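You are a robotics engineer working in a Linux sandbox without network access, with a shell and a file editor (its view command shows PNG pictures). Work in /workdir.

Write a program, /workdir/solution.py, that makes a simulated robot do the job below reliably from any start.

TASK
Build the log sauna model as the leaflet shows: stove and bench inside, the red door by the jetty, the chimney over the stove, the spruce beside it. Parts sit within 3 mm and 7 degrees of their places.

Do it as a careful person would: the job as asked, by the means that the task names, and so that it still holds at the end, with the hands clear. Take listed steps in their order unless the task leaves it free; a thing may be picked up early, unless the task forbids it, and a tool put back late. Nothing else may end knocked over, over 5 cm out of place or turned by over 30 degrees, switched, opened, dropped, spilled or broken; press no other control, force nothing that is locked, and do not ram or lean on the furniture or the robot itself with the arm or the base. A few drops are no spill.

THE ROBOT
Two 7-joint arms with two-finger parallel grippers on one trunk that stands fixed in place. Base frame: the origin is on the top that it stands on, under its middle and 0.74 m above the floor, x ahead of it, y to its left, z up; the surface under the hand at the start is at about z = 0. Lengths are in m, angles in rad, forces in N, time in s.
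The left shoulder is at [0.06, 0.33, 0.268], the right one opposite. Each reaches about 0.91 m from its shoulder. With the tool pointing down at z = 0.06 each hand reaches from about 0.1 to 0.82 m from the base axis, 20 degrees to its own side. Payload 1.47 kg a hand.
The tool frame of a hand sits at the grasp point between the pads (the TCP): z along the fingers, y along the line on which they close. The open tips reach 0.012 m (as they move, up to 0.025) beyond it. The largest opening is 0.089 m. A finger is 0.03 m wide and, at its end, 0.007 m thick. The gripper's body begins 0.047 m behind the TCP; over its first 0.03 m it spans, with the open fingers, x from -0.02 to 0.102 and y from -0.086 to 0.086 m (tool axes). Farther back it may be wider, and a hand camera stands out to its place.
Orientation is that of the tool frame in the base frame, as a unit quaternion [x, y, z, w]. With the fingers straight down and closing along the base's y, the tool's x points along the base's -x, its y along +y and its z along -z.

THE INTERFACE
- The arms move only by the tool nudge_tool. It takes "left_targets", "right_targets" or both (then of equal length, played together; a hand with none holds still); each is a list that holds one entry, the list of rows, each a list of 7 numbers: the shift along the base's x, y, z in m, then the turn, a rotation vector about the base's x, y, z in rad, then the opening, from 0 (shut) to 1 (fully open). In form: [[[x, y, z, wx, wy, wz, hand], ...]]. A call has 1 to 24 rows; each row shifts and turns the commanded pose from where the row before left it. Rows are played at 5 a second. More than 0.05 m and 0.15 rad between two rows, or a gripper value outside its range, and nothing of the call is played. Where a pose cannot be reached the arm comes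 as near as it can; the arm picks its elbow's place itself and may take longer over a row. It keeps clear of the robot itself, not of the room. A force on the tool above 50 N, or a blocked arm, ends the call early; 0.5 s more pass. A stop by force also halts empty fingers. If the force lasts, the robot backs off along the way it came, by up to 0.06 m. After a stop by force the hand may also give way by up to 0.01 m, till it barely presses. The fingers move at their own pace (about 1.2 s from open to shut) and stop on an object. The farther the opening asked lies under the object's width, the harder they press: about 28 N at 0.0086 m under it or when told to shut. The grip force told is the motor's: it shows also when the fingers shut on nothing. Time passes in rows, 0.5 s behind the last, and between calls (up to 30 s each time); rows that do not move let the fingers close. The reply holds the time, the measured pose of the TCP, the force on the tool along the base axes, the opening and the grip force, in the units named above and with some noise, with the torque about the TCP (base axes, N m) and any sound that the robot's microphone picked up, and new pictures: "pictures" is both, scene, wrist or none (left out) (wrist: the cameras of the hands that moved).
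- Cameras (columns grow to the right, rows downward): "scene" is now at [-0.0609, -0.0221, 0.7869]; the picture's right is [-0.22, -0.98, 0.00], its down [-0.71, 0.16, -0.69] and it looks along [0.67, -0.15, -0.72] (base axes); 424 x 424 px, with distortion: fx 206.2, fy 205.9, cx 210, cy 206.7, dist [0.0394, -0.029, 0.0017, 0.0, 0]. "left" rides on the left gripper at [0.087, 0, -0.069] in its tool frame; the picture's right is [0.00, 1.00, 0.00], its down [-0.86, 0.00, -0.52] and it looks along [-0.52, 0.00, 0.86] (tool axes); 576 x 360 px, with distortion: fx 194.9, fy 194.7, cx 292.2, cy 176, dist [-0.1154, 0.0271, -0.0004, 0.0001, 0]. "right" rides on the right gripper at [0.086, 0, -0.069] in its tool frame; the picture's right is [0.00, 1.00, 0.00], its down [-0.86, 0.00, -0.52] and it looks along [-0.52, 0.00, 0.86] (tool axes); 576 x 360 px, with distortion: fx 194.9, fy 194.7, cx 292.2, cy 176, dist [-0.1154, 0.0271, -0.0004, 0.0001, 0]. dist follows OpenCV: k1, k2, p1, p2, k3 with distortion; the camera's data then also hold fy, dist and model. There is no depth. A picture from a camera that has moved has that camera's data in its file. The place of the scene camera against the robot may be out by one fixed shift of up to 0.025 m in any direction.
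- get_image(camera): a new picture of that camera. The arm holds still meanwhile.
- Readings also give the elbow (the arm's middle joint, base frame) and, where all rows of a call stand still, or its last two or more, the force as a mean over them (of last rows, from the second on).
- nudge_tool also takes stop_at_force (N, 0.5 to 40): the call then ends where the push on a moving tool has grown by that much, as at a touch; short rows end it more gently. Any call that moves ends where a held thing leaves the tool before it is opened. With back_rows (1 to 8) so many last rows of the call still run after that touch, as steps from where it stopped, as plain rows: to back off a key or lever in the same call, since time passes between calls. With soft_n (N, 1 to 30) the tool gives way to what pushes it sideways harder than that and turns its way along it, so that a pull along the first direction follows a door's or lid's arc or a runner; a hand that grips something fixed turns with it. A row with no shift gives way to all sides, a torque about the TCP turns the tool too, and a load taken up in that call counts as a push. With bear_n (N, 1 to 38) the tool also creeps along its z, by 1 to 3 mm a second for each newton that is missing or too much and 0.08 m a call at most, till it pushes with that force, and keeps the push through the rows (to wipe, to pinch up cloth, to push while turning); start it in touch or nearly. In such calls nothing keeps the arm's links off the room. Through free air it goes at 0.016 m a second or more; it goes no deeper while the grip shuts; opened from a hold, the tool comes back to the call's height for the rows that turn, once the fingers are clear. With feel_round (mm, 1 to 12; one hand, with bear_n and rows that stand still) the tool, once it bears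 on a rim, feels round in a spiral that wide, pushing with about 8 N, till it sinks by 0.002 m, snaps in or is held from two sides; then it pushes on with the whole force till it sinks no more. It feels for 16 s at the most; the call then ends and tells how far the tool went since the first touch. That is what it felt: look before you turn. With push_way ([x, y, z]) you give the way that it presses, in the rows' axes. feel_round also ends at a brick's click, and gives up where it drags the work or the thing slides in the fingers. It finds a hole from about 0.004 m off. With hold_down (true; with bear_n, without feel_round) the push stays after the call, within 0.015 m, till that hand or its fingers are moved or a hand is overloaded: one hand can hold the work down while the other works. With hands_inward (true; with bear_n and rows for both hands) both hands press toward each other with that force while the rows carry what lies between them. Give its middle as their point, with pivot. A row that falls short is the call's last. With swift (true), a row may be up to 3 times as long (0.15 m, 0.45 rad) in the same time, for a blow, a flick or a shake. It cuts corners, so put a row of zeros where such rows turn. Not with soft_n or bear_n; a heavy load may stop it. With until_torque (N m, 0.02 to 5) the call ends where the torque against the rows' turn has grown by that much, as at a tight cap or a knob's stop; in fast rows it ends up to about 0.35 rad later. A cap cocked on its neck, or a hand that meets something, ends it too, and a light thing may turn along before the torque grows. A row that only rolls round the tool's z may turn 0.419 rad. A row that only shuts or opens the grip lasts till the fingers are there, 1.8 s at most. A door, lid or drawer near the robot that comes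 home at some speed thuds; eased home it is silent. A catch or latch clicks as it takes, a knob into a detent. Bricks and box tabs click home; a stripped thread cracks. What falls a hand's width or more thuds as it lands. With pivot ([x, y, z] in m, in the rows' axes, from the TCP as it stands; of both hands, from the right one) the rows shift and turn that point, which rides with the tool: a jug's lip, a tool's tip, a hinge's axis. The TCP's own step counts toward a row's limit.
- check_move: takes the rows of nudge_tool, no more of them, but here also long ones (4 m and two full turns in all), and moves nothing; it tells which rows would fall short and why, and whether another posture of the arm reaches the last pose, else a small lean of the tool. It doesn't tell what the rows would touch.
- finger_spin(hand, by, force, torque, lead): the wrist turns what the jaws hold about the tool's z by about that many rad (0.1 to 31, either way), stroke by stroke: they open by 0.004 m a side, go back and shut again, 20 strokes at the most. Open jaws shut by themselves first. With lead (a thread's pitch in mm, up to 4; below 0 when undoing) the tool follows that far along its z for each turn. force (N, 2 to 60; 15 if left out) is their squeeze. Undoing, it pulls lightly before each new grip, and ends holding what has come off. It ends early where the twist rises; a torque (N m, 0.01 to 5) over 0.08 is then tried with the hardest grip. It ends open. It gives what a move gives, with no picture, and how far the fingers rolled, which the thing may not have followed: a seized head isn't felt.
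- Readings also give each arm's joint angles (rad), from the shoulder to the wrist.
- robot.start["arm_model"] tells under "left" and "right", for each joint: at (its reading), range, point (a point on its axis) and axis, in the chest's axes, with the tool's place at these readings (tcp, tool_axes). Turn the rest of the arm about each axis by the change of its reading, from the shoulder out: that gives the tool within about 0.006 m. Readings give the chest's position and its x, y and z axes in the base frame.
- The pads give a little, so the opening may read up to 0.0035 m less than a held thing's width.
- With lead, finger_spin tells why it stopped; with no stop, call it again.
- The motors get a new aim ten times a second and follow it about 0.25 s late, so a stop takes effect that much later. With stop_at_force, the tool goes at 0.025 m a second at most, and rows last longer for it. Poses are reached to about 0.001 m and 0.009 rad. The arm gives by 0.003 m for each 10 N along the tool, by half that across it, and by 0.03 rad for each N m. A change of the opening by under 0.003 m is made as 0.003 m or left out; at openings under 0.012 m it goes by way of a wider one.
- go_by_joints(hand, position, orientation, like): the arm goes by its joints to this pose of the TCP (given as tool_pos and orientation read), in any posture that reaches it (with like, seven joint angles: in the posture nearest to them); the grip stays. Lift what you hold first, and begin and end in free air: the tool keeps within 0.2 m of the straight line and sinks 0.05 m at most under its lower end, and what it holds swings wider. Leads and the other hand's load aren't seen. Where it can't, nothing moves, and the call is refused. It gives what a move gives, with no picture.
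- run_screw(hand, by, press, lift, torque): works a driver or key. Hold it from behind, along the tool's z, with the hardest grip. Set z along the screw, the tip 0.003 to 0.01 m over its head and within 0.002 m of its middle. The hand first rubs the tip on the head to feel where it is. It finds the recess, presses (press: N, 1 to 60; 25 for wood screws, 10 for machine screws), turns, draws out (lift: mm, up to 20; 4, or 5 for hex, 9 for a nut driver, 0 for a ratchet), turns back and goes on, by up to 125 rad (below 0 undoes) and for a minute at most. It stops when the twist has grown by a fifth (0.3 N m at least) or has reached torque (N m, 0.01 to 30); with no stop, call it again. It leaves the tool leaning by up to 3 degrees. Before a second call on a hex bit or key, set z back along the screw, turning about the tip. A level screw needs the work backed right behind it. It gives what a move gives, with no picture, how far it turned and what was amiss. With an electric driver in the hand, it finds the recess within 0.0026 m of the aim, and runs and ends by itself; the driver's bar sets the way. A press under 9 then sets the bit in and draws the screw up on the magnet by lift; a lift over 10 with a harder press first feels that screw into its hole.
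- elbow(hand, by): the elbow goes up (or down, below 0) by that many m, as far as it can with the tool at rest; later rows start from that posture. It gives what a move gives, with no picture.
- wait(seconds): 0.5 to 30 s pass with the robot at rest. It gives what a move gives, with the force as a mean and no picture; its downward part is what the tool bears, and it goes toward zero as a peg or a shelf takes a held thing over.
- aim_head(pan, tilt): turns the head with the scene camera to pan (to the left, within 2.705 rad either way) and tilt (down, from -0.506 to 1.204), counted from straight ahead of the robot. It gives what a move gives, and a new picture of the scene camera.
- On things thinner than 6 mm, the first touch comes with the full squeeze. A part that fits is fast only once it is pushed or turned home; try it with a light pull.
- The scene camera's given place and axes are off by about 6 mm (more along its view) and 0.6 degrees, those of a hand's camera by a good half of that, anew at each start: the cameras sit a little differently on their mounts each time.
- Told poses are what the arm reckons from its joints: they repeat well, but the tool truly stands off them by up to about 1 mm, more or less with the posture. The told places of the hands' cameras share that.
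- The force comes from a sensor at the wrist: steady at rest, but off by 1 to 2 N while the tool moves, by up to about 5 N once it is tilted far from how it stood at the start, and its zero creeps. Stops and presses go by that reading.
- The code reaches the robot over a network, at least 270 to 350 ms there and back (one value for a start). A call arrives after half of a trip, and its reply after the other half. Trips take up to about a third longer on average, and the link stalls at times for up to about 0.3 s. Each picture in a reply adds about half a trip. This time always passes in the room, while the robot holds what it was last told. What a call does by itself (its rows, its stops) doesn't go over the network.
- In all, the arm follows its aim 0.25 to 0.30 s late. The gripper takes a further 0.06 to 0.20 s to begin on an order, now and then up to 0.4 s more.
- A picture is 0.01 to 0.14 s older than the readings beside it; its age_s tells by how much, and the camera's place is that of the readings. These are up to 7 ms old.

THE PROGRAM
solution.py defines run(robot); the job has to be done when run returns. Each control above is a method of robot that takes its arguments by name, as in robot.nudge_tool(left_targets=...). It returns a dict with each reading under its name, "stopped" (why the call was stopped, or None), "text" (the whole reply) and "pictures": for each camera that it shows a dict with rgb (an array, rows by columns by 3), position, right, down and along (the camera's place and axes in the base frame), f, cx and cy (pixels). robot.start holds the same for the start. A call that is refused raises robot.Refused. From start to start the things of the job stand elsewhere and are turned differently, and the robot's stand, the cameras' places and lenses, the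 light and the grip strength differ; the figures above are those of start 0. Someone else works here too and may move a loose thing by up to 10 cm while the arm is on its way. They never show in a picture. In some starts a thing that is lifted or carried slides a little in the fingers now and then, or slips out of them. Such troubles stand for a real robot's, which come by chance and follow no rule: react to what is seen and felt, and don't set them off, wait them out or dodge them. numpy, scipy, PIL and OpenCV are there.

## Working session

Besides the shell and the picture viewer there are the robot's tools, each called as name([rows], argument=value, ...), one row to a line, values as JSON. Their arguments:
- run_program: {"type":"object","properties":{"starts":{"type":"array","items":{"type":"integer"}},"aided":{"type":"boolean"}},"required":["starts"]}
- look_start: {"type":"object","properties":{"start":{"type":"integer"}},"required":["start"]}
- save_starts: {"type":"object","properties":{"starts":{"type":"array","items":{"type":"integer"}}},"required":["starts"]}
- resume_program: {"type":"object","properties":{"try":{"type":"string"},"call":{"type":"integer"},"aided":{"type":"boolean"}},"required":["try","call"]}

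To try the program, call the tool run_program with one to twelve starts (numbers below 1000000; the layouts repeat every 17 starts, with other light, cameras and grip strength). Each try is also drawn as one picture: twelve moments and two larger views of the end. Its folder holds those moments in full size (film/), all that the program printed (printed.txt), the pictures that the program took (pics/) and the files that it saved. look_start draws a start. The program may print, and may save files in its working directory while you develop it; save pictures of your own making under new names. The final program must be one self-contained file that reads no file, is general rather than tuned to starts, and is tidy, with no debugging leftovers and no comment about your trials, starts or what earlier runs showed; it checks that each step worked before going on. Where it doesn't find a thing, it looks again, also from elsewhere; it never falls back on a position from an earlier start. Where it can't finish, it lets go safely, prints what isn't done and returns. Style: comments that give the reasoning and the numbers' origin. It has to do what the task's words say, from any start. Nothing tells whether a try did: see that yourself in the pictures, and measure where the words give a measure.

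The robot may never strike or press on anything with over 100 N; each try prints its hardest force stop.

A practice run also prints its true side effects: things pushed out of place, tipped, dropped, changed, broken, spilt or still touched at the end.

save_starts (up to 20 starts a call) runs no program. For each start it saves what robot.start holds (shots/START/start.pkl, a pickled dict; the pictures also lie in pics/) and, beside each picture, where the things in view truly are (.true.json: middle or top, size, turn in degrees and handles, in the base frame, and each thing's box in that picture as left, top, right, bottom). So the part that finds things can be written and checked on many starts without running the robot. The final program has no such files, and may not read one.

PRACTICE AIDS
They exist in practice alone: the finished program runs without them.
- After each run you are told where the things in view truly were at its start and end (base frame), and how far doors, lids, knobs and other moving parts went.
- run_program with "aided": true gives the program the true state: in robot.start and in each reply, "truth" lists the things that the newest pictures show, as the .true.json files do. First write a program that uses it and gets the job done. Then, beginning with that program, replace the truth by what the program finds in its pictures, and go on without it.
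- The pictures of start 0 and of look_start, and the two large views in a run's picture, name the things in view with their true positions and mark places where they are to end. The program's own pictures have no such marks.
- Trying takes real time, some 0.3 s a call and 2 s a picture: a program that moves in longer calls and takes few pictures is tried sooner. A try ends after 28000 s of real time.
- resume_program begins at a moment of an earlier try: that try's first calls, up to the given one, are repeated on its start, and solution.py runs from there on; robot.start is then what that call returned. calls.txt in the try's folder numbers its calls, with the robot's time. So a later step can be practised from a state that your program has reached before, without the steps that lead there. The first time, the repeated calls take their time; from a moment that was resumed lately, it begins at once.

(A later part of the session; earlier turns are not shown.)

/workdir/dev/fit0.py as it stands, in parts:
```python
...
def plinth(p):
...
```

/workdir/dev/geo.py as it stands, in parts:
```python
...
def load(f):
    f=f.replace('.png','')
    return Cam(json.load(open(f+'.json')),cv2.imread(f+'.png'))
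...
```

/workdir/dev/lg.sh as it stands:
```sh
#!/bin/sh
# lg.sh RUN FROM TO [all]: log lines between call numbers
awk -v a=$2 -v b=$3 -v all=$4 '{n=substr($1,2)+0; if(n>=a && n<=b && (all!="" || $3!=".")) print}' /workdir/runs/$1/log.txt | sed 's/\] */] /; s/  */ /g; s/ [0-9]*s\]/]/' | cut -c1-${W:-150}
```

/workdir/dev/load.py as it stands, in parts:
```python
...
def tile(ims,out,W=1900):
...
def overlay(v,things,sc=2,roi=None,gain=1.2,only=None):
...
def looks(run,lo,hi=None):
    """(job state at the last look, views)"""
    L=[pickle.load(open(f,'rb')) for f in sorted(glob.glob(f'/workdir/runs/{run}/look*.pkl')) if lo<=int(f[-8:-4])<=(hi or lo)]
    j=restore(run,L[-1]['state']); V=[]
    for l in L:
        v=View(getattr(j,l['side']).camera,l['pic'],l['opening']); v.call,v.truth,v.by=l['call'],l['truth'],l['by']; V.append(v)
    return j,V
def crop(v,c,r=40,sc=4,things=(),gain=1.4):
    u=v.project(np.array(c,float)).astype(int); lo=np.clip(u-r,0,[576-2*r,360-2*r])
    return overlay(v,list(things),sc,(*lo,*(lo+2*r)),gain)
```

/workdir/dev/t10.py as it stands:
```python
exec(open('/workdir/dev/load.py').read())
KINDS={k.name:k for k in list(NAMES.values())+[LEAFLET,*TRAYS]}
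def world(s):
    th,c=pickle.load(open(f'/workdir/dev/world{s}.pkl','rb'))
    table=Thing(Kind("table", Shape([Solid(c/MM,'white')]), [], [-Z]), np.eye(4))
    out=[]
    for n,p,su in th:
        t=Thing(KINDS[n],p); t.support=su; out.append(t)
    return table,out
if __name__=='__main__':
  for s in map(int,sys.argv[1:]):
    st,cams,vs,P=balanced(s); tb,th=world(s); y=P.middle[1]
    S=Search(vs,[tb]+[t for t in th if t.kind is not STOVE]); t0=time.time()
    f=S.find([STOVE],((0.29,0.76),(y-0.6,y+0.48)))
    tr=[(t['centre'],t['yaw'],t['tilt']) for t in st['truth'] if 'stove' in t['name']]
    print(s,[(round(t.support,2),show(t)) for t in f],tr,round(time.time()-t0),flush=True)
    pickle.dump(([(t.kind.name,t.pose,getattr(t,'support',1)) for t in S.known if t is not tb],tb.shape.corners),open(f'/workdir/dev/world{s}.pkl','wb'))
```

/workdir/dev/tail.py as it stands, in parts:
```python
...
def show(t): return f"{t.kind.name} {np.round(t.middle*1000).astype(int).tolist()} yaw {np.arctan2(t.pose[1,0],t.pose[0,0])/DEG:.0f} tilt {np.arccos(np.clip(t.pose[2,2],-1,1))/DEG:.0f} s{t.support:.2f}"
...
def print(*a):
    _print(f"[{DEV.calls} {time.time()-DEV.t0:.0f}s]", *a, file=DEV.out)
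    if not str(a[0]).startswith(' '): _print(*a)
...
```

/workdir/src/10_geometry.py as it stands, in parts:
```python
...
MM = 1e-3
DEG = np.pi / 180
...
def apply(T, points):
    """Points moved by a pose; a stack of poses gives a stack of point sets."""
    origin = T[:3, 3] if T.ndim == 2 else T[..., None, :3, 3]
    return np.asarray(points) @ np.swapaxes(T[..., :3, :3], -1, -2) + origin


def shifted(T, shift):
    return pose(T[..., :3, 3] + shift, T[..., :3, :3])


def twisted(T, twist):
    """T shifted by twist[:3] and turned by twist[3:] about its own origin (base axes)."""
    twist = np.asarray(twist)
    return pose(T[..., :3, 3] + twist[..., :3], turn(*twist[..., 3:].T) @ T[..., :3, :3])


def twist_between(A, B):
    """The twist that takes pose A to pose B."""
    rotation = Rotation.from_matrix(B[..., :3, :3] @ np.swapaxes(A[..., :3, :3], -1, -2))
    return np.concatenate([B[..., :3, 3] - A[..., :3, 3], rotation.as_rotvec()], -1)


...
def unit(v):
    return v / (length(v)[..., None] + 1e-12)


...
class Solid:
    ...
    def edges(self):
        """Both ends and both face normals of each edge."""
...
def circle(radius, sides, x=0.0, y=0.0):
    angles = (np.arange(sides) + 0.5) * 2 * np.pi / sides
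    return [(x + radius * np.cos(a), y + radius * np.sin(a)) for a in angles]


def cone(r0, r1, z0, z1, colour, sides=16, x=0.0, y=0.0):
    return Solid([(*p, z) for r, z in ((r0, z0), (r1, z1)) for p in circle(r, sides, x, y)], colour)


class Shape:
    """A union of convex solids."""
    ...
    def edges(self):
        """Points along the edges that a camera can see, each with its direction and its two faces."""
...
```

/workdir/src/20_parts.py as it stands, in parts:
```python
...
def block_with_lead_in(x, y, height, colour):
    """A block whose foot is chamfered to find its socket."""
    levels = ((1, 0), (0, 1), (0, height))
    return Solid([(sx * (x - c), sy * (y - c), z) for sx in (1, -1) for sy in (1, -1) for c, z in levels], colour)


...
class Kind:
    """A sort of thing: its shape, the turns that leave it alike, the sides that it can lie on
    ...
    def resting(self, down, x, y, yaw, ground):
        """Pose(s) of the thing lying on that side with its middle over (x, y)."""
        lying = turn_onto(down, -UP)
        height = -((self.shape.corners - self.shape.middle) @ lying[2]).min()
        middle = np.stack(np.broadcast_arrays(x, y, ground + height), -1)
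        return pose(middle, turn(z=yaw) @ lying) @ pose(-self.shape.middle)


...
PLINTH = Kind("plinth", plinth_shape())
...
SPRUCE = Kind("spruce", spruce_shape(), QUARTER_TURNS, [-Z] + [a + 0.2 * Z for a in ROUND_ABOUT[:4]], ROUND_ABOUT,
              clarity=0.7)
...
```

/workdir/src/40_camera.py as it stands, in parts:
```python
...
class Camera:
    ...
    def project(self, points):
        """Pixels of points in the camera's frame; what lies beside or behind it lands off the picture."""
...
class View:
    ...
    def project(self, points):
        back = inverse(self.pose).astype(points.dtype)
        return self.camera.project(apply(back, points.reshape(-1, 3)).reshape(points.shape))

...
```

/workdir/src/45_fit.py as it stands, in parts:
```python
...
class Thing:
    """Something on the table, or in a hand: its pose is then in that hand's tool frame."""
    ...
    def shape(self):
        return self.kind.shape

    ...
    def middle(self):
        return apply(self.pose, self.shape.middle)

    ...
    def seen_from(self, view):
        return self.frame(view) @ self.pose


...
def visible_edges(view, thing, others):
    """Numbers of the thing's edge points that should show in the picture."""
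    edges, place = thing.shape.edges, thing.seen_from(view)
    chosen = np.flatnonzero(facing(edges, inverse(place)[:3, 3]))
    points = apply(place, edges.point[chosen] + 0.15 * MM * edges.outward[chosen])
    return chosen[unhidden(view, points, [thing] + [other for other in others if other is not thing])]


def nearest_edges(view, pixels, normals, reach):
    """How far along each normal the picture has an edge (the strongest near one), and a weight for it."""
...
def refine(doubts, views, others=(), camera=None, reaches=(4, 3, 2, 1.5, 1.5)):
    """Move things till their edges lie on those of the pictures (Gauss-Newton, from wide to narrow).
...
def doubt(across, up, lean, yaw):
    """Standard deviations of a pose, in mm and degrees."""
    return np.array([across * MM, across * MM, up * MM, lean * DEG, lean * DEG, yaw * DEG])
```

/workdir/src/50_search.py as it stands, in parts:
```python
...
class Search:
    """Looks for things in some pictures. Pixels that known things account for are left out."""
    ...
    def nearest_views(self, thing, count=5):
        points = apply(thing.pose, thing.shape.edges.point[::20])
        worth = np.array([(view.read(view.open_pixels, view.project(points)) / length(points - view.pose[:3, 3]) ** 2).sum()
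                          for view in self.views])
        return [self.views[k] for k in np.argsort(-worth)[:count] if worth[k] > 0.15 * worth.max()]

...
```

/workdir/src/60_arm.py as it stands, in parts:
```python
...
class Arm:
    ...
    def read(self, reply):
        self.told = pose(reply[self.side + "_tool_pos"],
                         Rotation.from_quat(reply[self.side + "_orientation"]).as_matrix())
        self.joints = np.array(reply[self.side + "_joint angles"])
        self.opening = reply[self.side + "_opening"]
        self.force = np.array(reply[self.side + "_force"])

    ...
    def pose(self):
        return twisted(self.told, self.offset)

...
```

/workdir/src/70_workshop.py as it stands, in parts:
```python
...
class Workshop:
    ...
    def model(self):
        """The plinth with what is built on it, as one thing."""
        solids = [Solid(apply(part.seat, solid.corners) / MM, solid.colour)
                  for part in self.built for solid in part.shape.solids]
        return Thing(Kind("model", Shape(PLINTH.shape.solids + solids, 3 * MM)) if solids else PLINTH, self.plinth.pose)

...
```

```bash
cd /workdir && grep -n -A8 "def spruce_shape" src/20_parts.py; grep -n "^SPRUCE\|^STOVE\|^CHIMNEY\|^BENCH" -A1 src/20_parts.py; cat > dev/t9.py <<'EOF'
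__name__='x'
exec(open('/workdir/dev/t10.py').read())
run='019_start33'; ims=[]; ims2=[]
for n in (813,815,818,828,843,846):
    try: j,V=looks(run,n)
    except Exception: print('no',n); continue
    v=V[0]; L=pickle.load(open(f'runs/{run}/look{n:04d}.pkl','rb')); a=j.right
    tr=[x for x in L['truth'] if 'spruce' in x['name']][0]; t=Thing(SPRUCE,SPRUCE.resting(-Z,*tr['centre'][:2],tr['yaw']*DEG,tr['foot_top_z'][0])); print(n,tr['centre'],tr['yaw'],tr['size'],tr['foot_top_z'],end='; ')
    ims.append(crop(v,t.middle,60,3,[],1.8)); ims2.append(crop(v,t.middle,60,3,[t],1.8))
tile(ims+ims2,'v/a.png',360*len(ims))
EOF
python dev/t9.py; ls runs/019_start33/look08[14]*
```

```text
68:def spruce_shape():
69-    tiers = ((14.7, 13.5, 16, 28.6), (12.5, 10.7, 28.6, 40), (9.7, 7.8, 40, 53), (6.8, 4.5, 53, 66.7))
70-    return Shape([block_with_lead_in(10, 10, 8, "grass"), cone(4, 4, 8, 16, "bark", 12)]
71-                 + [cone(*tier, "fir") for tier in tiers], 1.5 * MM)
72-
73-
74-def plinth_shape():
75-    def layer(x0, x1, y0, y1, holes, colour):
76-        solids = []
10:STOVE_AT, BENCH_AT, SPRUCE_AT = (13, 18), (-55, 18), (92, 30)
11-COLLAR_X = 35                   # from the roof's middle to the chimney's collar
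--
163:STOVE = Kind("stove", stove_shape(), QUARTER_TURNS, [-Z, X, Z], [X, Y, Z], clarity=0.55)
164:BENCH = Kind("bench", bench_shape(), [], [-Z, -X, X, Y, -Y, (1, 0, 1), Z], [X, Y, Z])
165:CHIMNEY = Kind("chimney", chimney_shape(), QUARTER_TURNS, [-Z, (1, 0, -0.027), Z], [X, Y, Z], clarity=0.8)
166-# A fallen spruce rests on its crown, tip down by 11 degrees, at any roll.
167:SPRUCE = Kind("spruce", spruce_shape(), QUARTER_TURNS, [-Z] + [a + 0.2 * Z for a in ROUND_ABOUT[:4]], ROUND_ABOUT,
168-              clarity=0.7)
runs/019_start33/look0810.pkl
runs/019_start33/look0813.pkl
runs/019_start33/look0816.pkl
runs/019_start33/look0818.pkl
runs/019_start33/look0841.pkl
runs/019_start33/look0844.pkl
runs/019_start33/look0846.pkl
runs/019_start33/look0849.pklTraceback (most recent call last):
  File "/workdir/dev/t9.py", line 8, in <module>
    tr=[x for x in L['truth'] if 'spruce' in x['name']][0]; t=Thing(SPRUCE,SPRUCE.resting(-Z,*tr['centre'][:2],tr['yaw']*DEG,tr['foot_top_z'][0])); print(n,tr['centre'],tr['yaw'],tr['size'],tr['foot_top_z'],end='; ')
       ~~~~~~~~~~~~~~~~~~~~~~~~~~~~~~~~~~~~~~~~~~~~~~~~^^^
IndexError: list index out of range
```

View /workdir/v/a.png

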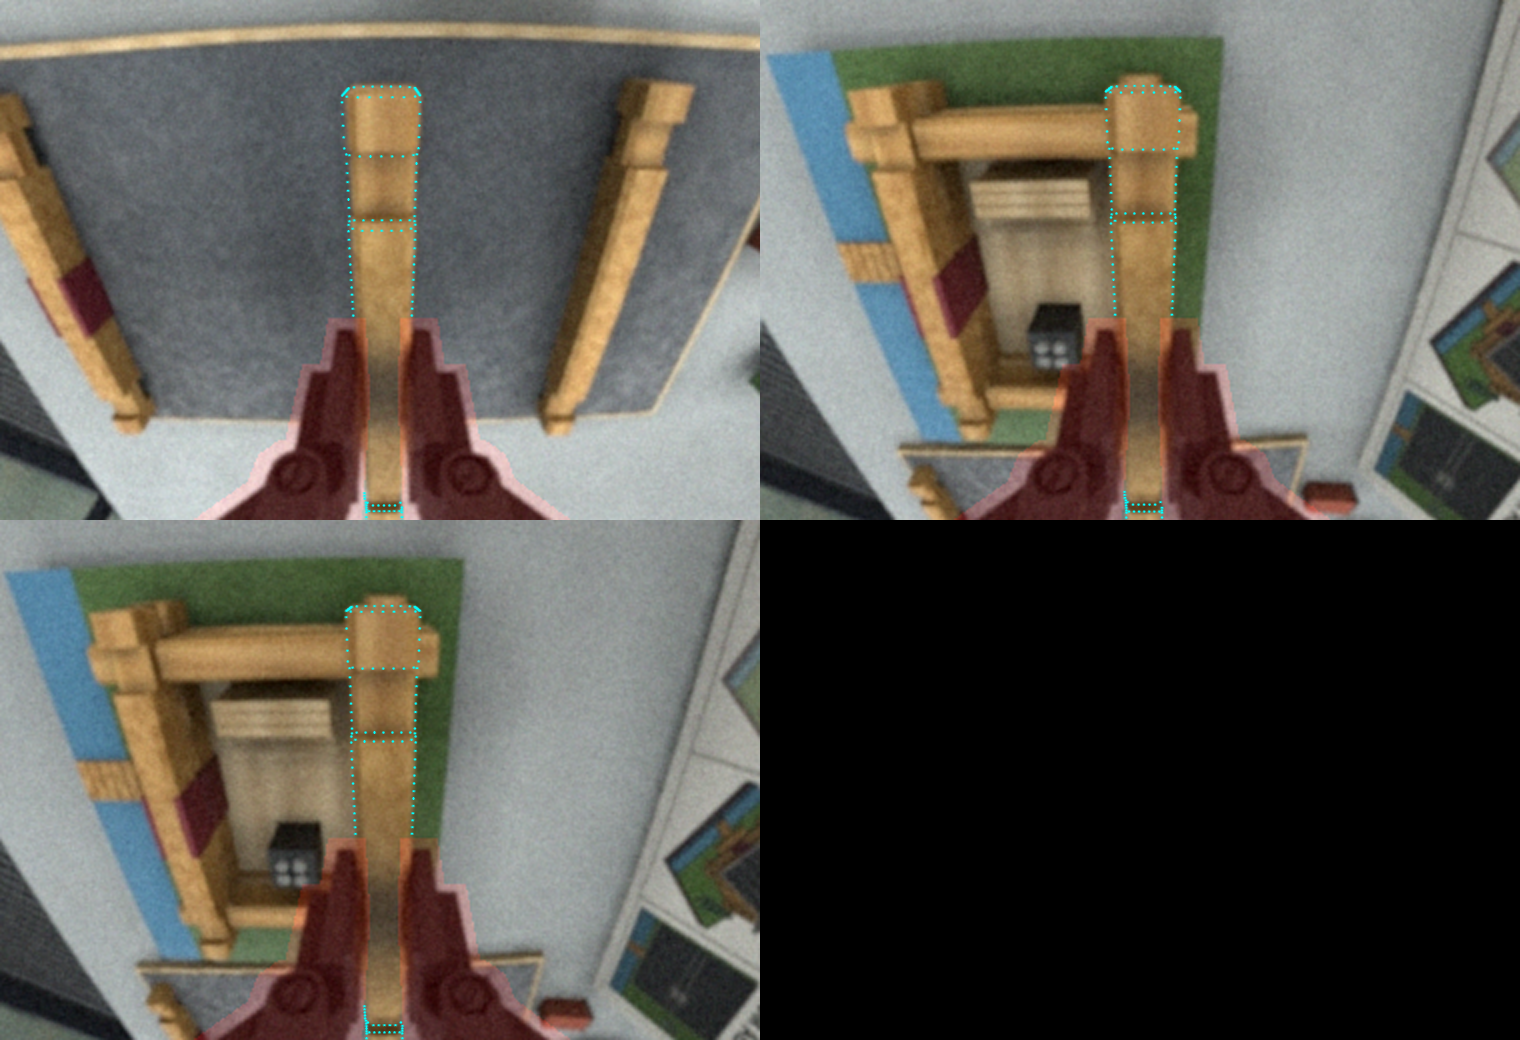

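```bash
cd /workdir && cat > dev/t9.py <<'EOF'
__name__='x'
exec(open('/workdir/dev/t10.py').read())
run='019_start33'; ims=[]; ims2=[]
for n in (816,818,828,844,846):
    j,V=looks(run,n); v=V[0]; L=pickle.load(open(f'runs/{run}/look{n:04d}.pkl','rb')); a=j.right
    t=a.load or [t for t in j.loose if t.kind is SPRUCE][0]; c=apply(v.tool@t.pose,t.shape.middle) if a.load else t.middle
    print(n,show(t),[(tr['centre'],tr['yaw'],tr['size']) for tr in L['truth'] if 'spruce' in tr['name']])
    ims.append(crop(v,c,55,3,[],2.2)); ims2.append(crop(v,c,55,3,[t],2.2))
tile(ims+ims2,'v/a.png',330*len(ims))
EOF
python dev/t9.py
```

```text
816 spruce [404, -173, 40] yaw 3 tilt 0 []
818 spruce [404, -173, 40] yaw 3 tilt 0 []
828 spruce [-5, 0, 13] yaw -90 tilt 180 []
844 spruce [565, -227, 44] yaw 90 tilt 3 []
846 spruce [565, -227, 44] yaw 90 tilt 3 []
```

View /workdir/v/a.png

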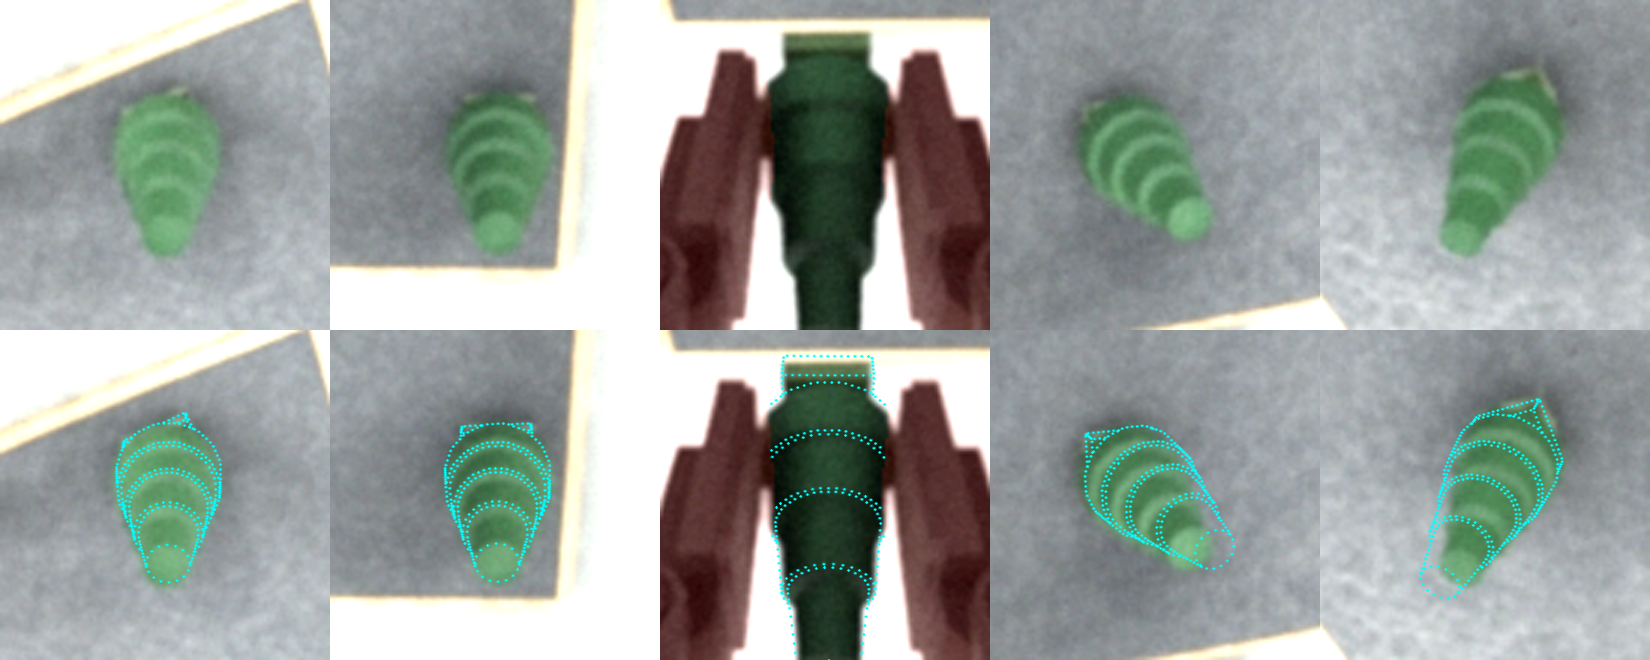

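```bash
cd /workdir && cat src/45_fit.py; sed -n '/^class Shape/,$p' src/10_geometry.py
```

```text
# ---------------------------------------------------------------------------
# Exact poses from edges
# ---------------------------------------------------------------------------

class Thing:
    """Something on the table, or in a hand: its pose is then in that hand's tool frame."""

    def __init__(self, kind, place, held=False):
        self.kind, self.pose, self.held = kind, place, held
        self.support = 0.0      # how well the pictures speak for this pose
        self.examined = 0       # how often close pictures from three sides have been taken of it
        self.redness = 0.0      # of a log's middle

    @property
    def shape(self):
        return self.kind.shape

    @property
    def middle(self):
        return apply(self.pose, self.shape.middle)

    def frame(self, view):
        """From the frame that the pose is given in to the camera's."""
        return inverse(view.pose) @ view.tool if self.held else inverse(view.pose)

    def seen_from(self, view):
        return self.frame(view) @ self.pose


def unhidden(view, points, things):
    """Which of the points (camera frame) are in the picture and behind neither the hand nor these things."""
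    seen = view.read(view.open_pixels, view.camera.project(points))
    for thing in things:
        if seen.any():
            back = inverse(thing.seen_from(view))
            seen[seen] = ~thing.shape.hides(apply(back, points[seen]), back[:3, 3])
    return seen


def facing(edges, eye):
    """Which edge points show from the eye (or from a stack of eyes), if nothing stands in front of them."""
    front1, front2 = (eye @ normal.T > (edges.point * normal).sum(1) for normal in (edges.n1, edges.n2))
    return edges.sharp & (front1 | front2) | edges.convex & (front1 != front2)


def visible_edges(view, thing, others):
    """Numbers of the thing's edge points that should show in the picture."""
    edges, place = thing.shape.edges, thing.seen_from(view)
    chosen = np.flatnonzero(facing(edges, inverse(place)[:3, 3]))
    points = apply(place, edges.point[chosen] + 0.15 * MM * edges.outward[chosen])
    return chosen[unhidden(view, points, [thing] + [other for other in others if other is not thing])]


def nearest_edges(view, pixels, normals, reach):
    """How far along each normal the picture has an edge (the strongest near one), and a weight for it."""
    steps = np.arange(-reach - 1, reach + 1.01, 0.25)
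    profile = 0
    for aside in (-1, 0, 1):
        where = pixels[:, None] + steps[:, None] * normals[:, None] + aside * (normals[:, None, ::-1] * [1, -1])
        profile = profile + cv2.remap(view.rgb, where.astype(np.float32), None, cv2.INTER_CUBIC) / 3
    slope, steps = length(profile[:, 6:] - profile[:, :-6]), steps[4:-4]
    before, here, after = slope[:, :-2], slope[:, 1:-1], slope[:, 2:]
    merit = here * ((here >= after) & (here > before)) * np.exp(-(steps / reach) ** 2)
    best = np.arange(len(merit)), merit.argmax(1)
    between = 0.125 * (before - after)[best] / np.minimum((before - 2 * here + after)[best], -1e-6)
    # Grain and noise make slopes of up to about 6 grey levels.
    weight = np.clip((here[best] - 6) / 25, 0, 1) * (merit[best] > 0)
    return steps[best[1]] + np.clip(between, -0.25, 0.25), weight


def refine(doubts, views, others=(), camera=None, reaches=(4, 3, 2, 1.5, 1.5)):
    """Move things till their edges lie on those of the pictures (Gauss-Newton, from wide to narrow).

    doubts maps each thing to how far its present pose may be out (a twist's six standard deviations;
    None holds it fast). With camera, that camera's place on its mount is fitted too.
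    Returns, for each thing, the share of its visible edges that the pictures bear out."""
    things = list(doubts)
    start = [thing.pose for thing in things]
    # The mount is stated to be off by a few mm and tenths of a degree.
    spread = [np.full(6, 1e-7) if d is None else d for d in doubts.values()] + [[5 * MM] * 3 + [0.01] * 3]
    stiffness = 1 / np.concatenate(spread) ** 2
    others = things + [other for other in others if other not in doubts]
    for count, reach in enumerate(reaches):
        if count in (0, len(reaches) - 2):
            pairs = [(k, view, visible_edges(view, thing, others)) for k, thing in enumerate(things) for view in views]
        away = [twist_between(before, thing.pose) for before, thing in zip(start, things)]
        away.append(twist_between(np.eye(4), camera.correction) if camera else np.zeros(6))
        normal, right = np.diag(stiffness), -stiffness * np.concatenate(away)
        agreed, shown = np.zeros(len(things)), np.zeros(len(things))
        for k, view, chosen in pairs:
            if len(chosen) < 5:
                continue
            thing, project = things[k], view.camera.project
            place = thing.seen_from(view)
            points = apply(place, thing.shape.edges.point[chosen])
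            pixels = project(points)
            gradient = (project(points[:, None] + 1e-5 * np.eye(3)) - pixels[:, None]) / 1e-5
            tangents = np.einsum("ni,nij->nj", thing.shape.edges.along[chosen] @ place[:3, :3].T, gradient)
            normals = unit(tangents[:, ::-1] * [1, -1])
            offset, weight = nearest_edges(view, pixels, normals, reach)
            agreed[k] += (np.minimum(3 * weight, 1) * (np.abs(offset) < 1)).sum()
            shown[k] += len(chosen)
            # Points nearer than 2 pixels to each other tell no more than one would.
            weight *= np.minimum(length(tangents) * thing.shape.spacing / 2, 1) / (1 + (3 * offset / reach) ** 2)
            pull = np.einsum("nij,nj->ni", gradient, normals)
            turned = thing.frame(view)[:3, :3]
            jacobian = np.c_[pull @ turned, np.cross(points - place[:3, 3], pull) @ turned,
                             -pull, np.cross(pull, points)]
            jacobian[:, 6:] *= view.camera is camera
            unknowns = np.r_[6 * k:6 * k + 6, -6:0]
            normal[np.ix_(unknowns, unknowns)] += jacobian.T @ (jacobian * weight[:, None])
            right[unknowns] += jacobian.T @ (offset * weight)
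        *steps, mount_step = np.linalg.solve(normal, right).reshape(-1, 6)
        for thing, step in zip(things, steps):
            thing.pose = twisted(thing.pose, step)
        if camera:
            camera.correction = camera.correction @ twisted(np.eye(4), mount_step)
    return dict(zip(things, agreed / np.maximum(shown, 1)))


def edge_match(thing, places, views):
    """How near the pictures' edges would lie to the thing's own in each of these poses (up to 1)."""
    edges = thing.shape.edges
    some = np.linspace(0, len(edges.point) - 1, 150 if edges.sharp.mean() > 0.5 else 300).astype(int)
    edges = SimpleNamespace(**{name: column[some] for name, column in vars(edges).items()})
    total, count = 0, 1e-9
    for view in views:
        seen = thing.frame(view) @ places
        pixels, onward = (view.camera.project(apply(seen, edges.point + step * edges.along).astype(np.float32))
                          for step in (0, MM))
        shown = facing(edges, inverse(seen)[:, :3, 3]) & view.read(view.open_pixels, pixels)
        layer = np.rint(np.arctan2(*(onward - pixels).T[::-1]).T * 8 / np.pi).astype(int) % 8
        total, count = total + (view.read(view.edge_nearness, pixels, layer) * shown).sum(1) / 255, count + shown.sum(1)
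    return total / count


def doubt(across, up, lean, yaw):
    """Standard deviations of a pose, in mm and degrees."""
    return np.array([across * MM, across * MM, up * MM, lean * DEG, lean * DEG, yaw * DEG])


class Shape:
    """A union of convex solids."""

    def __init__(self, solids, spacing=2 * MM):
        self.solids, self.spacing = solids, spacing
        self.corners = np.vstack([s.corners for s in solids])
        self.low, self.high = self.corners.min(0), self.corners.max(0)
        self.middle = (self.low + self.high) / 2
        self.radius = length(self.corners - self.middle).max()
        self.colours = np.array([s.colour for s in solids])
        most = max(len(s.planes) for s in solids)
        self.planes = np.array([np.resize(s.planes, (most, 4)) for s in solids])

    def depths(self, points):
        """Distance of points outside each solid (below 0: inside), as its planes tell it."""
        flat = self.planes.reshape(-1, 4)
        heights = np.asarray(points) @ flat[:, :3].T + flat[:, 3]
        return heights.reshape(*heights.shape[:-1], *self.planes.shape[:2]).max(-1)

    def crossings(self, points, rays):
        """Where the lines point + t * ray enter and leave each solid (enter > leave: a miss)."""
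        flat, size = self.planes.reshape(-1, 4), (-1, *self.planes.shape[:2])
        height = (points @ flat[:, :3].T + flat[:, 3]).reshape(size)
        rate = (rays @ flat[:, :3].T).reshape(size) + 1e-12
        t = -height / rate
        return np.where(rate < 0, t, -np.inf).max(2), np.where(rate > 0, t, np.inf).min(2)

    def hides(self, points, eye):
        """Which of the points (own frame) lie behind this shape for the eye."""
        rays = eye - points
        hidden = length(np.cross(self.middle - points, unit(rays))) < self.radius
        if hidden.any():
            enter, leave = self.crossings(points[hidden], rays[hidden])
            hidden[hidden] = (np.maximum(enter, 0) < np.minimum(leave, 1)).any(1)
        return hidden

    @functools.cache
    def skin(self, spacing):
        """Points all over the surface, the corners among them."""
        points = []
        for a, b, c in np.vstack([s.triangles for s in self.solids]):
            n = int(2 * max(length(b - a), length(c - a), length(c - b)) / spacing) + 1
            i, j = np.triu_indices(n + 1)
            points.append(a + np.outer(i, b - a) / n + np.outer(n - j, c - a) / n)
        points = np.vstack(points)
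        _, first = np.unique(np.round(points / spacing), axis=0, return_index=True)
        points = np.unique(np.round(np.vstack([self.corners, points[first]]), 6), axis=0)
        return points[self.depths(points).min(1) > -0.1 * MM]

    def balance(self):
        """The centre of its volume."""
        points = np.random.default_rng(0).uniform(self.low, self.high, (5000, 3))
        return points[self.depths(points).min(1) < 0].mean(0)

    def edges(self):
        """Points along the edges that a camera can see, each with its direction and its two faces."""
        rows = []
        for solid in self.solids:
            for a, b, n1, n2 in solid.edges():
                count = round(length(b - a) / self.spacing)
                rows += [(a + (b - a) * (k + 0.5) / count, unit(b - a), n1, n2) for k in range(count)]
        point, along, n1, n2 = np.array(rows).transpose(1, 0, 2)
        # A small circle round the edge tells a true edge from a buried one
        # and from a flush joint between solids of one colour.
        angles = (np.arange(36) + 0.5) * np.pi / 18
        ring = np.cos(angles)[:, None] * n1[:, None] + np.sin(angles)[:, None] * np.cross(along, n1)[:, None]
        depth = np.stack([self.depths(point + 0.05 * MM * ring[:, k]) for k in range(36)], 1)
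        filled = depth.min(2) < 0
        colour = np.unique(self.colours, return_inverse=True)[1][depth.argmin(2)]
        rim = filled & ~(np.roll(filled, 1, 1) & np.roll(filled, -1, 1))
        two_colours = np.where(rim, colour, -1).max(1) > np.where(rim, colour, 99).min(1)
        bend = np.abs(filled.sum(1) - 18) * 10 * DEG
        keep = (filled.sum(1) < 36) & ((bend > 15 * DEG) | two_colours)
        return SimpleNamespace(
            point=point[keep], along=along[keep], n1=n1[keep], n2=n2[keep],
            outward=unit(-(ring * filled[..., None]).sum(1))[keep],
            convex=filled.sum(1)[keep] < 17,
            # Chamfers and the facets of a round body show only where they form the outline.
            sharp=((bend > 55 * DEG) | two_colours)[keep])
```

```bash
cd /workdir && grep -n -A6 "^def cone\|^def block_with_lead_in" src/*.py | cut -d- -f3- | head -20; cat > dev/t9.py <<'EOF'
__name__='x'
exec(open('/workdir/dev/t10.py').read())
from scipy.optimize import least_squares
def shape(p):
    r=p[:8].reshape(4,2); z=p[8:13]
    return Kind('s',Shape([block_with_lead_in(10,10,p[13],"grass"),cone(4,4,p[13],z[0],"bark",12)]+[cone(*r[k],z[k],z[k+1],"fir") for k in range(4)],1.5*MM))
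p0=np.array([14.7,13.5,12.5,10.7,9.7,7.8,6.8,4.5,16,28.6,40,53,66.7,8])
sets=[]
for lo,hi in ((813,821),(844,849),(867,873),(927,933)):
    j,V=looks('019_start33',lo,hi); t=[t for t in j.loose if t.kind is SPRUCE][0]; sets.append([t,V,doubt(2,.01,.01,5)])
for n in (828,856,880,884,940):
    j,V=looks('019_start33',n); t=j.right.load; sets.append([t,V,np.array([.5*MM,.3*MM,.5*MM,.5*DEG,.5*DEG,3*DEG])])
import glob
j,V=looks('019_start22',960,1000); t=[t for t in j.loose if t.kind is SPRUCE][0]; V=Search(V).nearest_views(t,5); sets.append([t,V,doubt(2,1,2,3)]); print(show(t),len(V))
for t,V,d in sets[:4]: t.pose=SPRUCE.resting(-Z,*t.middle[:2],np.arctan2(t.pose[1,0],t.pose[0,0]),9.3*MM)
P0=[t.pose for t,_,_ in sets]
def score(p,show_=False):
    k=shape(p); out=[]
    for (t,V,d),P in zip(sets,P0):
        u=Thing(k,P,t.held); refine({u:d},V,reaches=(3,2,1.5)); tot=0;cnt=0
        for v in V:
            c=visible_edges(v,u,[]); pl=u.seen_from(v); pts=apply(pl,k.shape.edges.point[c]); px=v.camera.project(pts); tn=v.camera.project(pts+1e-4*k.shape.edges.along[c]@pl[:3,:3].T)-px
            o,w=nearest_edges(v,px,unit(tn[:,::-1]*[1,-1]),2.5); tot+=(w*np.exp(-(o/0.7)**2)).sum(); cnt+=len(c)
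        out.append(tot/cnt)
    if show_: print(np.round(out,2))
    return np.mean(out)
p=p0.copy(); best=score(p,1)
for step in (0.8,0.4,0.4):
    for i in range(14):
        for s in (step,-step):
            imp=False
            while True:
                q=p.copy(); q[i]+=s*(1.5 if i>7 else 1); sc=score(q)
                if sc<=best+2e-4: break
                p,best,imp=q,sc,True
            if imp: break
    print(round(best,3),p.round(1).tolist(),flush=True)
score(p,1)
EOF
timeout 560 python dev/t9.py
```

```text
src/10_geometry.py:118:def cone(r0, r1, z0, z1, colour, sides=16, x=0.0, y=0.0):
    return Solid([(*p, z) for r, z in ((r0, z0), (r1, z1)) for p in circle(r, sides, x, y)], colour)


class Shape:
    """A union of convex solids."""


src/20_parts.py:48:def block_with_lead_in(x, y, height, colour):
    """A block whose foot is chamfered to find its socket."""
    levels = ((1, 0), (0, 1), (0, height))
    return Solid([(sx * (x - c), sy * (y - c), z) for sx in (1, -1) for sy in (1, -1) for c, z in levels], colour)


def stove_shape():
spruce [285, 190, 11] yaw -3 tilt 102 5
[0.17 0.18 0.15 0.14 0.22 0.22 0.27 0.17 0.27 0.51]
0.245 [14.7, 14.3, 11.7, 10.7, 8.9, 7.8, 6.0, 4.5, 16.0, 27.4, 40.0, 53.0, 66.7, 8.0]
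0.252 [14.3, 13.9, 11.7, 10.7, 9.3, 7.8, 6.4, 4.5, 16.0, 26.8, 40.0, 53.0, 66.7, 8.6]
0.257 [14.3, 13.9, 13.3, 10.7, 9.3, 7.8, 6.4, 4.5, 16.0, 26.8, 40.0, 53.0, 66.7, 8.6]
[0.18 0.2  0.18 0.17 0.29 0.27 0.3  0.17 0.3  0.52]
```

```bash
cd /workdir && W=150 dev/lg.sh 019_start29 640 790 | grep -v "way [lr]" | awk '/step 15/{p=1} p' | grep "short\|take\|Try\|let go\|note\|plinth" | cut -c1-110 | head -44; cat > dev/t9.py <<'EOF'
__name__='x'
exec(open('/workdir/dev/t10.py').read())
ims=[]
for run,n in (('019_start33',884),('019_start33',908)):
    j,V=looks(run,n); v=V[0]; L=pickle.load(open(f'runs/{run}/look{n:04d}.pkl','rb')); t=j.right.load
    print(n,show(j.plinth),(j.plinth.middle*1000).round(1),[(tr['centre'],tr['yaw']) for tr in L['truth'] if 'plinth' in tr['name']])
    ims.append(overlay(v,[j.plinth,t]+j.built,3,(140,50,420,290),1.6,only=[j.plinth,t]))
tile(ims,'v/a.png',1700)
EOF
python dev/t9.py
```

```text
[656] take right spruce [388, -185, 41] yaw 26 tilt 0 s0.48 cost 3.9 final True handover False slant [0, 0] gr
[671] plinth 0.87 [-0.2 0.2 -0. -0. -0. -0.3]
[675] short 7.7 [-0.4 -0.3 7.7 4.5 -0.1 -6.5] [ 0.6 1.3 -0.5]
[677] plinth 0.85 [ 0. -0.1 -0. -0. -0. 0.1]
[681] short 8.9 [ 0.4 -0.9 8.9 4.1 -3.3 -2.4] [ 0.7 1.4 -0.3]
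[683] plinth 0.86 [-0. 0.2 0. 0. 0. 0.2]
[687] short 8.1 [ 0.2 -0.7 8.1 -1.1 -1.6 -0.5] [ 1.6 0.2 -0.2]
[689] plinth 0.87 [-0.1 -0.1 -0. -0. -0. -0.2]
[693] short 7.4 [ 0.5 0.3 7.4 -0. -2.7 -0.6] [ 0.9 1.6 -0.5]
[695] plinth 0.85 [ 0.4 -0.1 0. 0. 0. -0.2]
[699] short 8.9 [ 0.1 -0.5 8.9 0.1 4.9 2.1] [ 0.2 1.5 -0.8]
[700] Trying again, since the spruce does not go down into its place.
[704] plinth 0.84 [-0.4 0.2 0. 0. 0. -0.5]
[708] short 7.8 [ 0.3 -0.3 7.8 -3.4 1.1 -2.4] [ 1.1 1.3 -0.8]
[710] plinth 0.87 [ 0.2 -0. 0. -0. -0. 0.6]
[714] short 8.6 [ 0.1 0.2 8.6 1. -3.4 -5.6] [ 0.9 0.8 -0.6]
[716] plinth 0.85 [-0.2 -0.2 -0. -0. -0. 0.1]
[720] short 7.3 [ 0.8 -0.9 7.3 -1.5 -4.7 -3. ] [ 2.4 0. -0.8]
[722] plinth 0.84 [ 0.1 -0. 0. -0. -0. -0.1]
[726] short 7.6 [ 1.1 0. 7.6 -0.7 -0.8 -6.1] [ 1.4 1. -0.8]
[728] plinth 0.84 [ 0.1 0.1 -0. -0. -0. -0. ]
[732] short 7.6 [-0.3 0.4 7.6 -0.2 0.3 4.4] [ 0.7 0.7 -1.3]
[733] Trying again, since the spruce does not go down into its place.
[743] short 0.7 [-0.4 0.2 0.7 4. 2.7 -4.6] [ 0.5 1.2 -0.5]
[747] let go 0.71 [ 0.9 -0.1 -0. -7.9 14.1 38.6]
[747] take right spruce [275, -804, 34] yaw 2 tilt 1 s0.71 cost 3.8 final True handover False slant [1, 0] gri
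[763] plinth 0.88 [-0. 0.1 0. 0. 0. -0.1]
[767] short 0.8 [-0.1 0. 0.8 -1.7 4.3 2.1] [ 0.3 0.9 -0.9]
[771] let go 0.64 [-1. -0.8 0.1 -3.5 1.5 4.9]
[771] take right chimney [383, -275, 29] yaw -72 tilt 0 s0.69 cost 3.7 final True handover False slant [15, 15
[786] plinth 0.99 [ 0. -0.3 -0. -0. -0. -0.2]
[790] short 1.2 [ 0.2 0.2 1.2 1.6 -5.3 -4.9] [ 0.4 1.2 -0.9]
884 plinth [539, -452, 15] yaw 96 tilt 0 [ 538.8 -452.3   15.2] [([0.54, -0.454, 0.015], 96.0)]
908 plinth [538, -450, 15] yaw 96 tilt 0 [ 538.3 -449.9   15.2] [([0.54, -0.454, 0.015], 96.0)]
```

View /workdir/v/a.png

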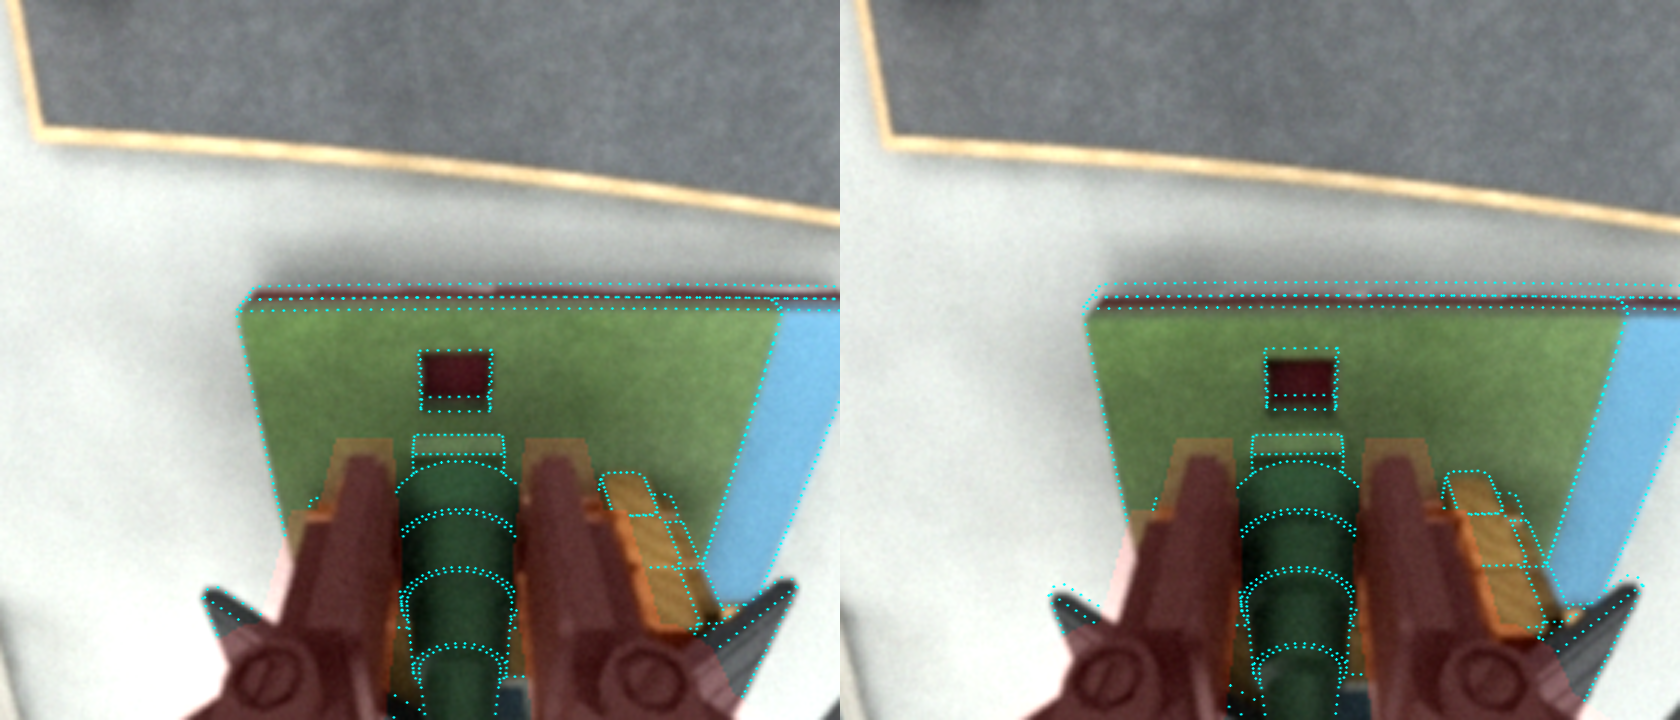

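```bash
cd /workdir && cat > dev/t9.py <<'EOF'
__name__='x'
exec(open('/workdir/dev/t10.py').read())
for run,n in (('019_start22',291),('019_start22',296),('019_start22',320),('019_start22',273)):
    try: j,V=looks(run,n-2,n+1)
    except: continue
    v=V[-1]; a=[a for a in j.arms if a.load][0]; t=a.load; down=-v.tool[2,:3]; print(n,t.kind.name)
    for rot in (-4,0,4):
        o=[]
        for d in (-2.5,0,2.5,5,7.5):
            u=Thing(t.kind,twisted(t.pose,np.r_[down*d*MM,0,rot*DEG,0]),True)
            g=refine({u:np.array([2*MM,.3*MM,2*MM,.5*DEG,3*DEG,.5*DEG])},[v],reaches=(3,2,2,1.5,1.5))[u]; w=twist_between(t.pose,u.pose)*1000
            o.append(f'{g:.2f}({w[0]:.1f},{w[2]:.1f},{w[4]:.0f})')
        print('  ',*o)
j,V=looks('019_start33',884); others=j.fixtures+j.built+j.loose+[j.right.load]
for M in (Thing(PLINTH,j.plinth.pose),j.model()):
  o=[]
  for s in [(0,0)]+circle(2*MM,4):
    u=Thing(M.kind,shifted(j.plinth.pose,(*s,0))); g=refine({u:doubt(2,.001,.01,1)},V,others if M.kind is PLINTH else [j.right.load],reaches=(2.5,2,1.5,1.5))[u]; o.append(f'{g:.2f} {(twist_between(j.plinth.pose,u.pose)*1000).round(1)[[0,1,5]]}')
  print(*o)
EOF
python dev/t9.py
```

```text
291 long log
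   0.59(-0.2,-1.0,-71) 0.68(0.5,-0.4,-56) 0.81(0.2,1.8,-34) 0.70(0.6,3.1,-57) 0.73(0.3,5.8,-28)
   0.53(-0.1,-1.3,-20) 0.78(0.0,1.0,-21) 0.96(-0.1,4.1,2) 0.96(-0.1,4.3,0) 0.90(-0.1,6.8,32)
   0.57(0.4,-1.7,77) 0.76(-0.1,1.9,36) 0.70(-0.2,3.7,54) 0.77(-0.2,5.3,61) 0.75(0.1,8.4,60)
296 long log
   0.58(0.5,-3.3,-46) 0.62(0.6,-1.1,-50) 0.59(0.6,1.3,-28) 0.64(0.2,3.2,-51) 0.67(-0.1,7.6,-52)
   0.62(-0.1,-2.0,-12) 0.72(-0.1,0.2,-1) 0.85(-0.2,2.6,29) 0.81(-0.1,2.9,26) 0.59(-0.2,6.5,14)
   0.53(-0.1,-0.8,55) 0.74(-0.3,0.5,64) 0.65(-0.2,3.1,53) 0.76(0.1,5.0,65) 0.69(0.3,6.6,89)
320 long log
   0.64(0.4,-3.6,-55) 0.63(0.5,-1.0,-64) 0.68(0.5,1.1,-39) 0.65(0.4,2.0,-47) 0.69(-0.2,7.2,-53)
   0.69(-0.0,-1.1,-5) 0.72(0.0,-0.0,-9) 0.85(-0.1,2.2,19) 0.75(0.2,3.1,5) 0.64(0.1,6.5,32)
   0.76(-0.3,0.2,52) 0.77(-0.4,0.5,51) 0.70(-0.3,3.3,81) 0.80(-0.1,5.0,55) 0.73(0.1,6.6,78)
273 door log
   0.61(0.4,-4.2,-57) 0.58(0.5,-0.7,-63) 0.65(0.3,2.1,-38) 0.68(0.1,4.8,-72) 0.62(0.0,7.8,-49)
   0.67(0.1,-1.9,-18) 0.76(0.1,-0.1,-0) 0.71(0.0,0.6,3) 0.64(0.0,3.6,16) 0.53(-0.2,6.6,13)
   0.57(0.0,-2.3,44) 0.64(-0.1,0.3,65) 0.61(-0.1,2.6,88) 0.59(0.4,4.5,64) 0.51(1.0,6.1,90)
0.81 [ 0.1 -0.5 -0.8] 0.74 [-0.2  2.1 -1.1] 0.74 [-0.2  2.2 -1.2] 0.82 [ 0.1 -0.6 -0.2] 0.82 [ 0.2 -0.6  0.7]
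0.77 [ 0.1 -0.5 -0.4] 0.63 [-0.1  2.1 -1.1] 0.64 [-0.3  2.1 -1.7] 0.77 [ 0.1 -0.6 -0.1] 0.78 [ 0.3 -0.6  1.5]
```

```bash
cd /workdir && for r in 018_start33 019_start22 019_start33; do grep -v "way [lr]" runs/$r/log.txt | grep -B7 "has slipped" | grep "\. [rl]" | awk '{gsub(/\[|\]/," "); printf "%s %s(%s,%s,%s)%s; ", $5,$6,int($7),int($8),int($9),$10} /left the tool/{print ""}' | sed 's/play\///g'; done; for r in 22 29 33; do grep " load " runs/019_start$r/log.txt | awk '{if ($5-$4>0.07) print $1,$4,$5,$12,$13,$14,$15,$16,$17}' | tr '\n' ';'; echo; done; W=140 dev/lg.sh 019_start22 888 930 | grep -v "way [lr]" | head -14;  W=140 dev/lg.sh 019_start33 771 810 | grep -v "way [lr]" | head -12
```

```text
slide t481(582,-215,56)o30.4; slide t484(582,-215,40)o30.4; open_to t486(582,-215,40)o16.3; slide t488(582,-215,85)o16.3; look t489(582,-215,85)o16.3; slide t491(582,-215,133)o0.0; 
slide t2226(466,-519,79)o26.4; open_to t2228(466,-519,79)o12.0; slide t2230(467,-520,124)o12.0; look t2231(466,-520,124)o12.0; slide t2233(466,-520,210)o12.0; slide t2235(550,-253,211)o0.0; 
open_to t1891(391,-870,121)o25.8; slide t1893(389,-869,105)o25.8; slide t1895(390,-869,90)o25.8; slide t1897(390,-870,75)o25.8; open_to t1899(390,-870,75)o12.2; slide t1900(390,-870,121)o0.0; 
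slide t2296(571,-224,69)o42.2; slide t2298(570,-223,54)o42.2; open_to t2300(570,-223,55)o28.9; slide t2302(570,-222,99)o28.9; look t2303(570,-222,99)o28.9; slide t2306(570,-223,210)o0.0; 
[223 0.38 0.82 [ 0.4 -0. 1.6 0.5 -38.7;[291 0.72 0.81 1. ] [ 0.1 0.2 1.7;
[171 0.74 0.84 [ 0.9 0. -1.3 -0.5 -68.7;
[84 0.72 0.92 0.9] [ -1.4 0.1 2.5 -0.6;[88 0.67 0.77 [ -1.4 0.1 0.2 -1.3 -44.1;[279 0.77 0.85 0.5] [ -0.3 -0. 0.1 -0.5;[338 0.7 0.87 [-0.2 -0.1 -0.5 -8.9 17.7 -2.1];[480 0.74 0.84 -0.2] [ 0.1 0. 0.1 0.2;[492 0.74 0.82 ] [ -0.1 0. 0. 0.6;[750 0.84 1.0 -1. ] [ 0.6 -0. 1.1;[833 0.23 0.33 [ -1. -0. -1.6 1.4 -72.9;
[888] Trying again, since the roof has slipped out of the fingers.
[888] == step 14 roof 1
[888] unload right roof True False
[888] find_near roof [ 550. -254. 0.]
[897] note find_near roof [551, -333, 38] yaw 61 tilt 0 s0.46
[897] examine roof [551, -333, 38] yaw 61 tilt 0 s0.46
[903] confirm True roof [551, -333, 38] yaw 61 tilt 0 s0.45 [ 0.3 0.1 -0.1 1.8 -0.4 0.4] 0
[903] note examine roof [551, -333, 38] yaw 61 tilt 0 s0.45
[907] plinth 0.83 [-0.9 -1.7 -0. 0. -0. -0.8]
[907] inspect long log 0.77 [-0. -0.6 0.2 -4.4 10.5 -9.6]
[907] inspect gable 0.74 [-0.2 -0.6 -1.8 0.9 9.1 -3.1]
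[907] inspect gable 0.83 [ 0.4 0.2 -1.7 -3. 7.3 1.5]
[907] == step 14 roof 1
[907] take right roof [551, -333, 38] yaw 61 tilt 0 s0.45 cost 1.6 final True handover False slant [0, 0] grip [ 0. -0. 72.] w 12
[771] Trying again, since the roof has slipped out of the fingers.
[771] == step 14 roof 1
[771] unload right roof True False
[771] find_near roof [ 389. -869. 0.]
[778] note find_near roof [387, -872, 34] yaw 158 tilt 4 s0.54
[778] examine roof [387, -872, 34] yaw 158 tilt 4 s0.54
[784] confirm True roof [387, -872, 34] yaw 158 tilt 4 s0.56 [-0.2 0.1 0. 0.1 1.2 0.8] 0
[784] note examine roof [387, -872, 34] yaw 158 tilt 4 s0.56
[788] plinth 0.89 [ 0.2 0.1 -0. 0. -0. -0.1]
[788] inspect long log 0.65 [-0.6 0.8 -0.3 -6. -6.1 9.7]
[788] inspect gable 0.82 [-0.9 0.7 -0. 3.4 3.1 -0.9]
[788] inspect gable 0.74 [-0.5 0.2 -0. 10.4 -2.4 0.1]
```

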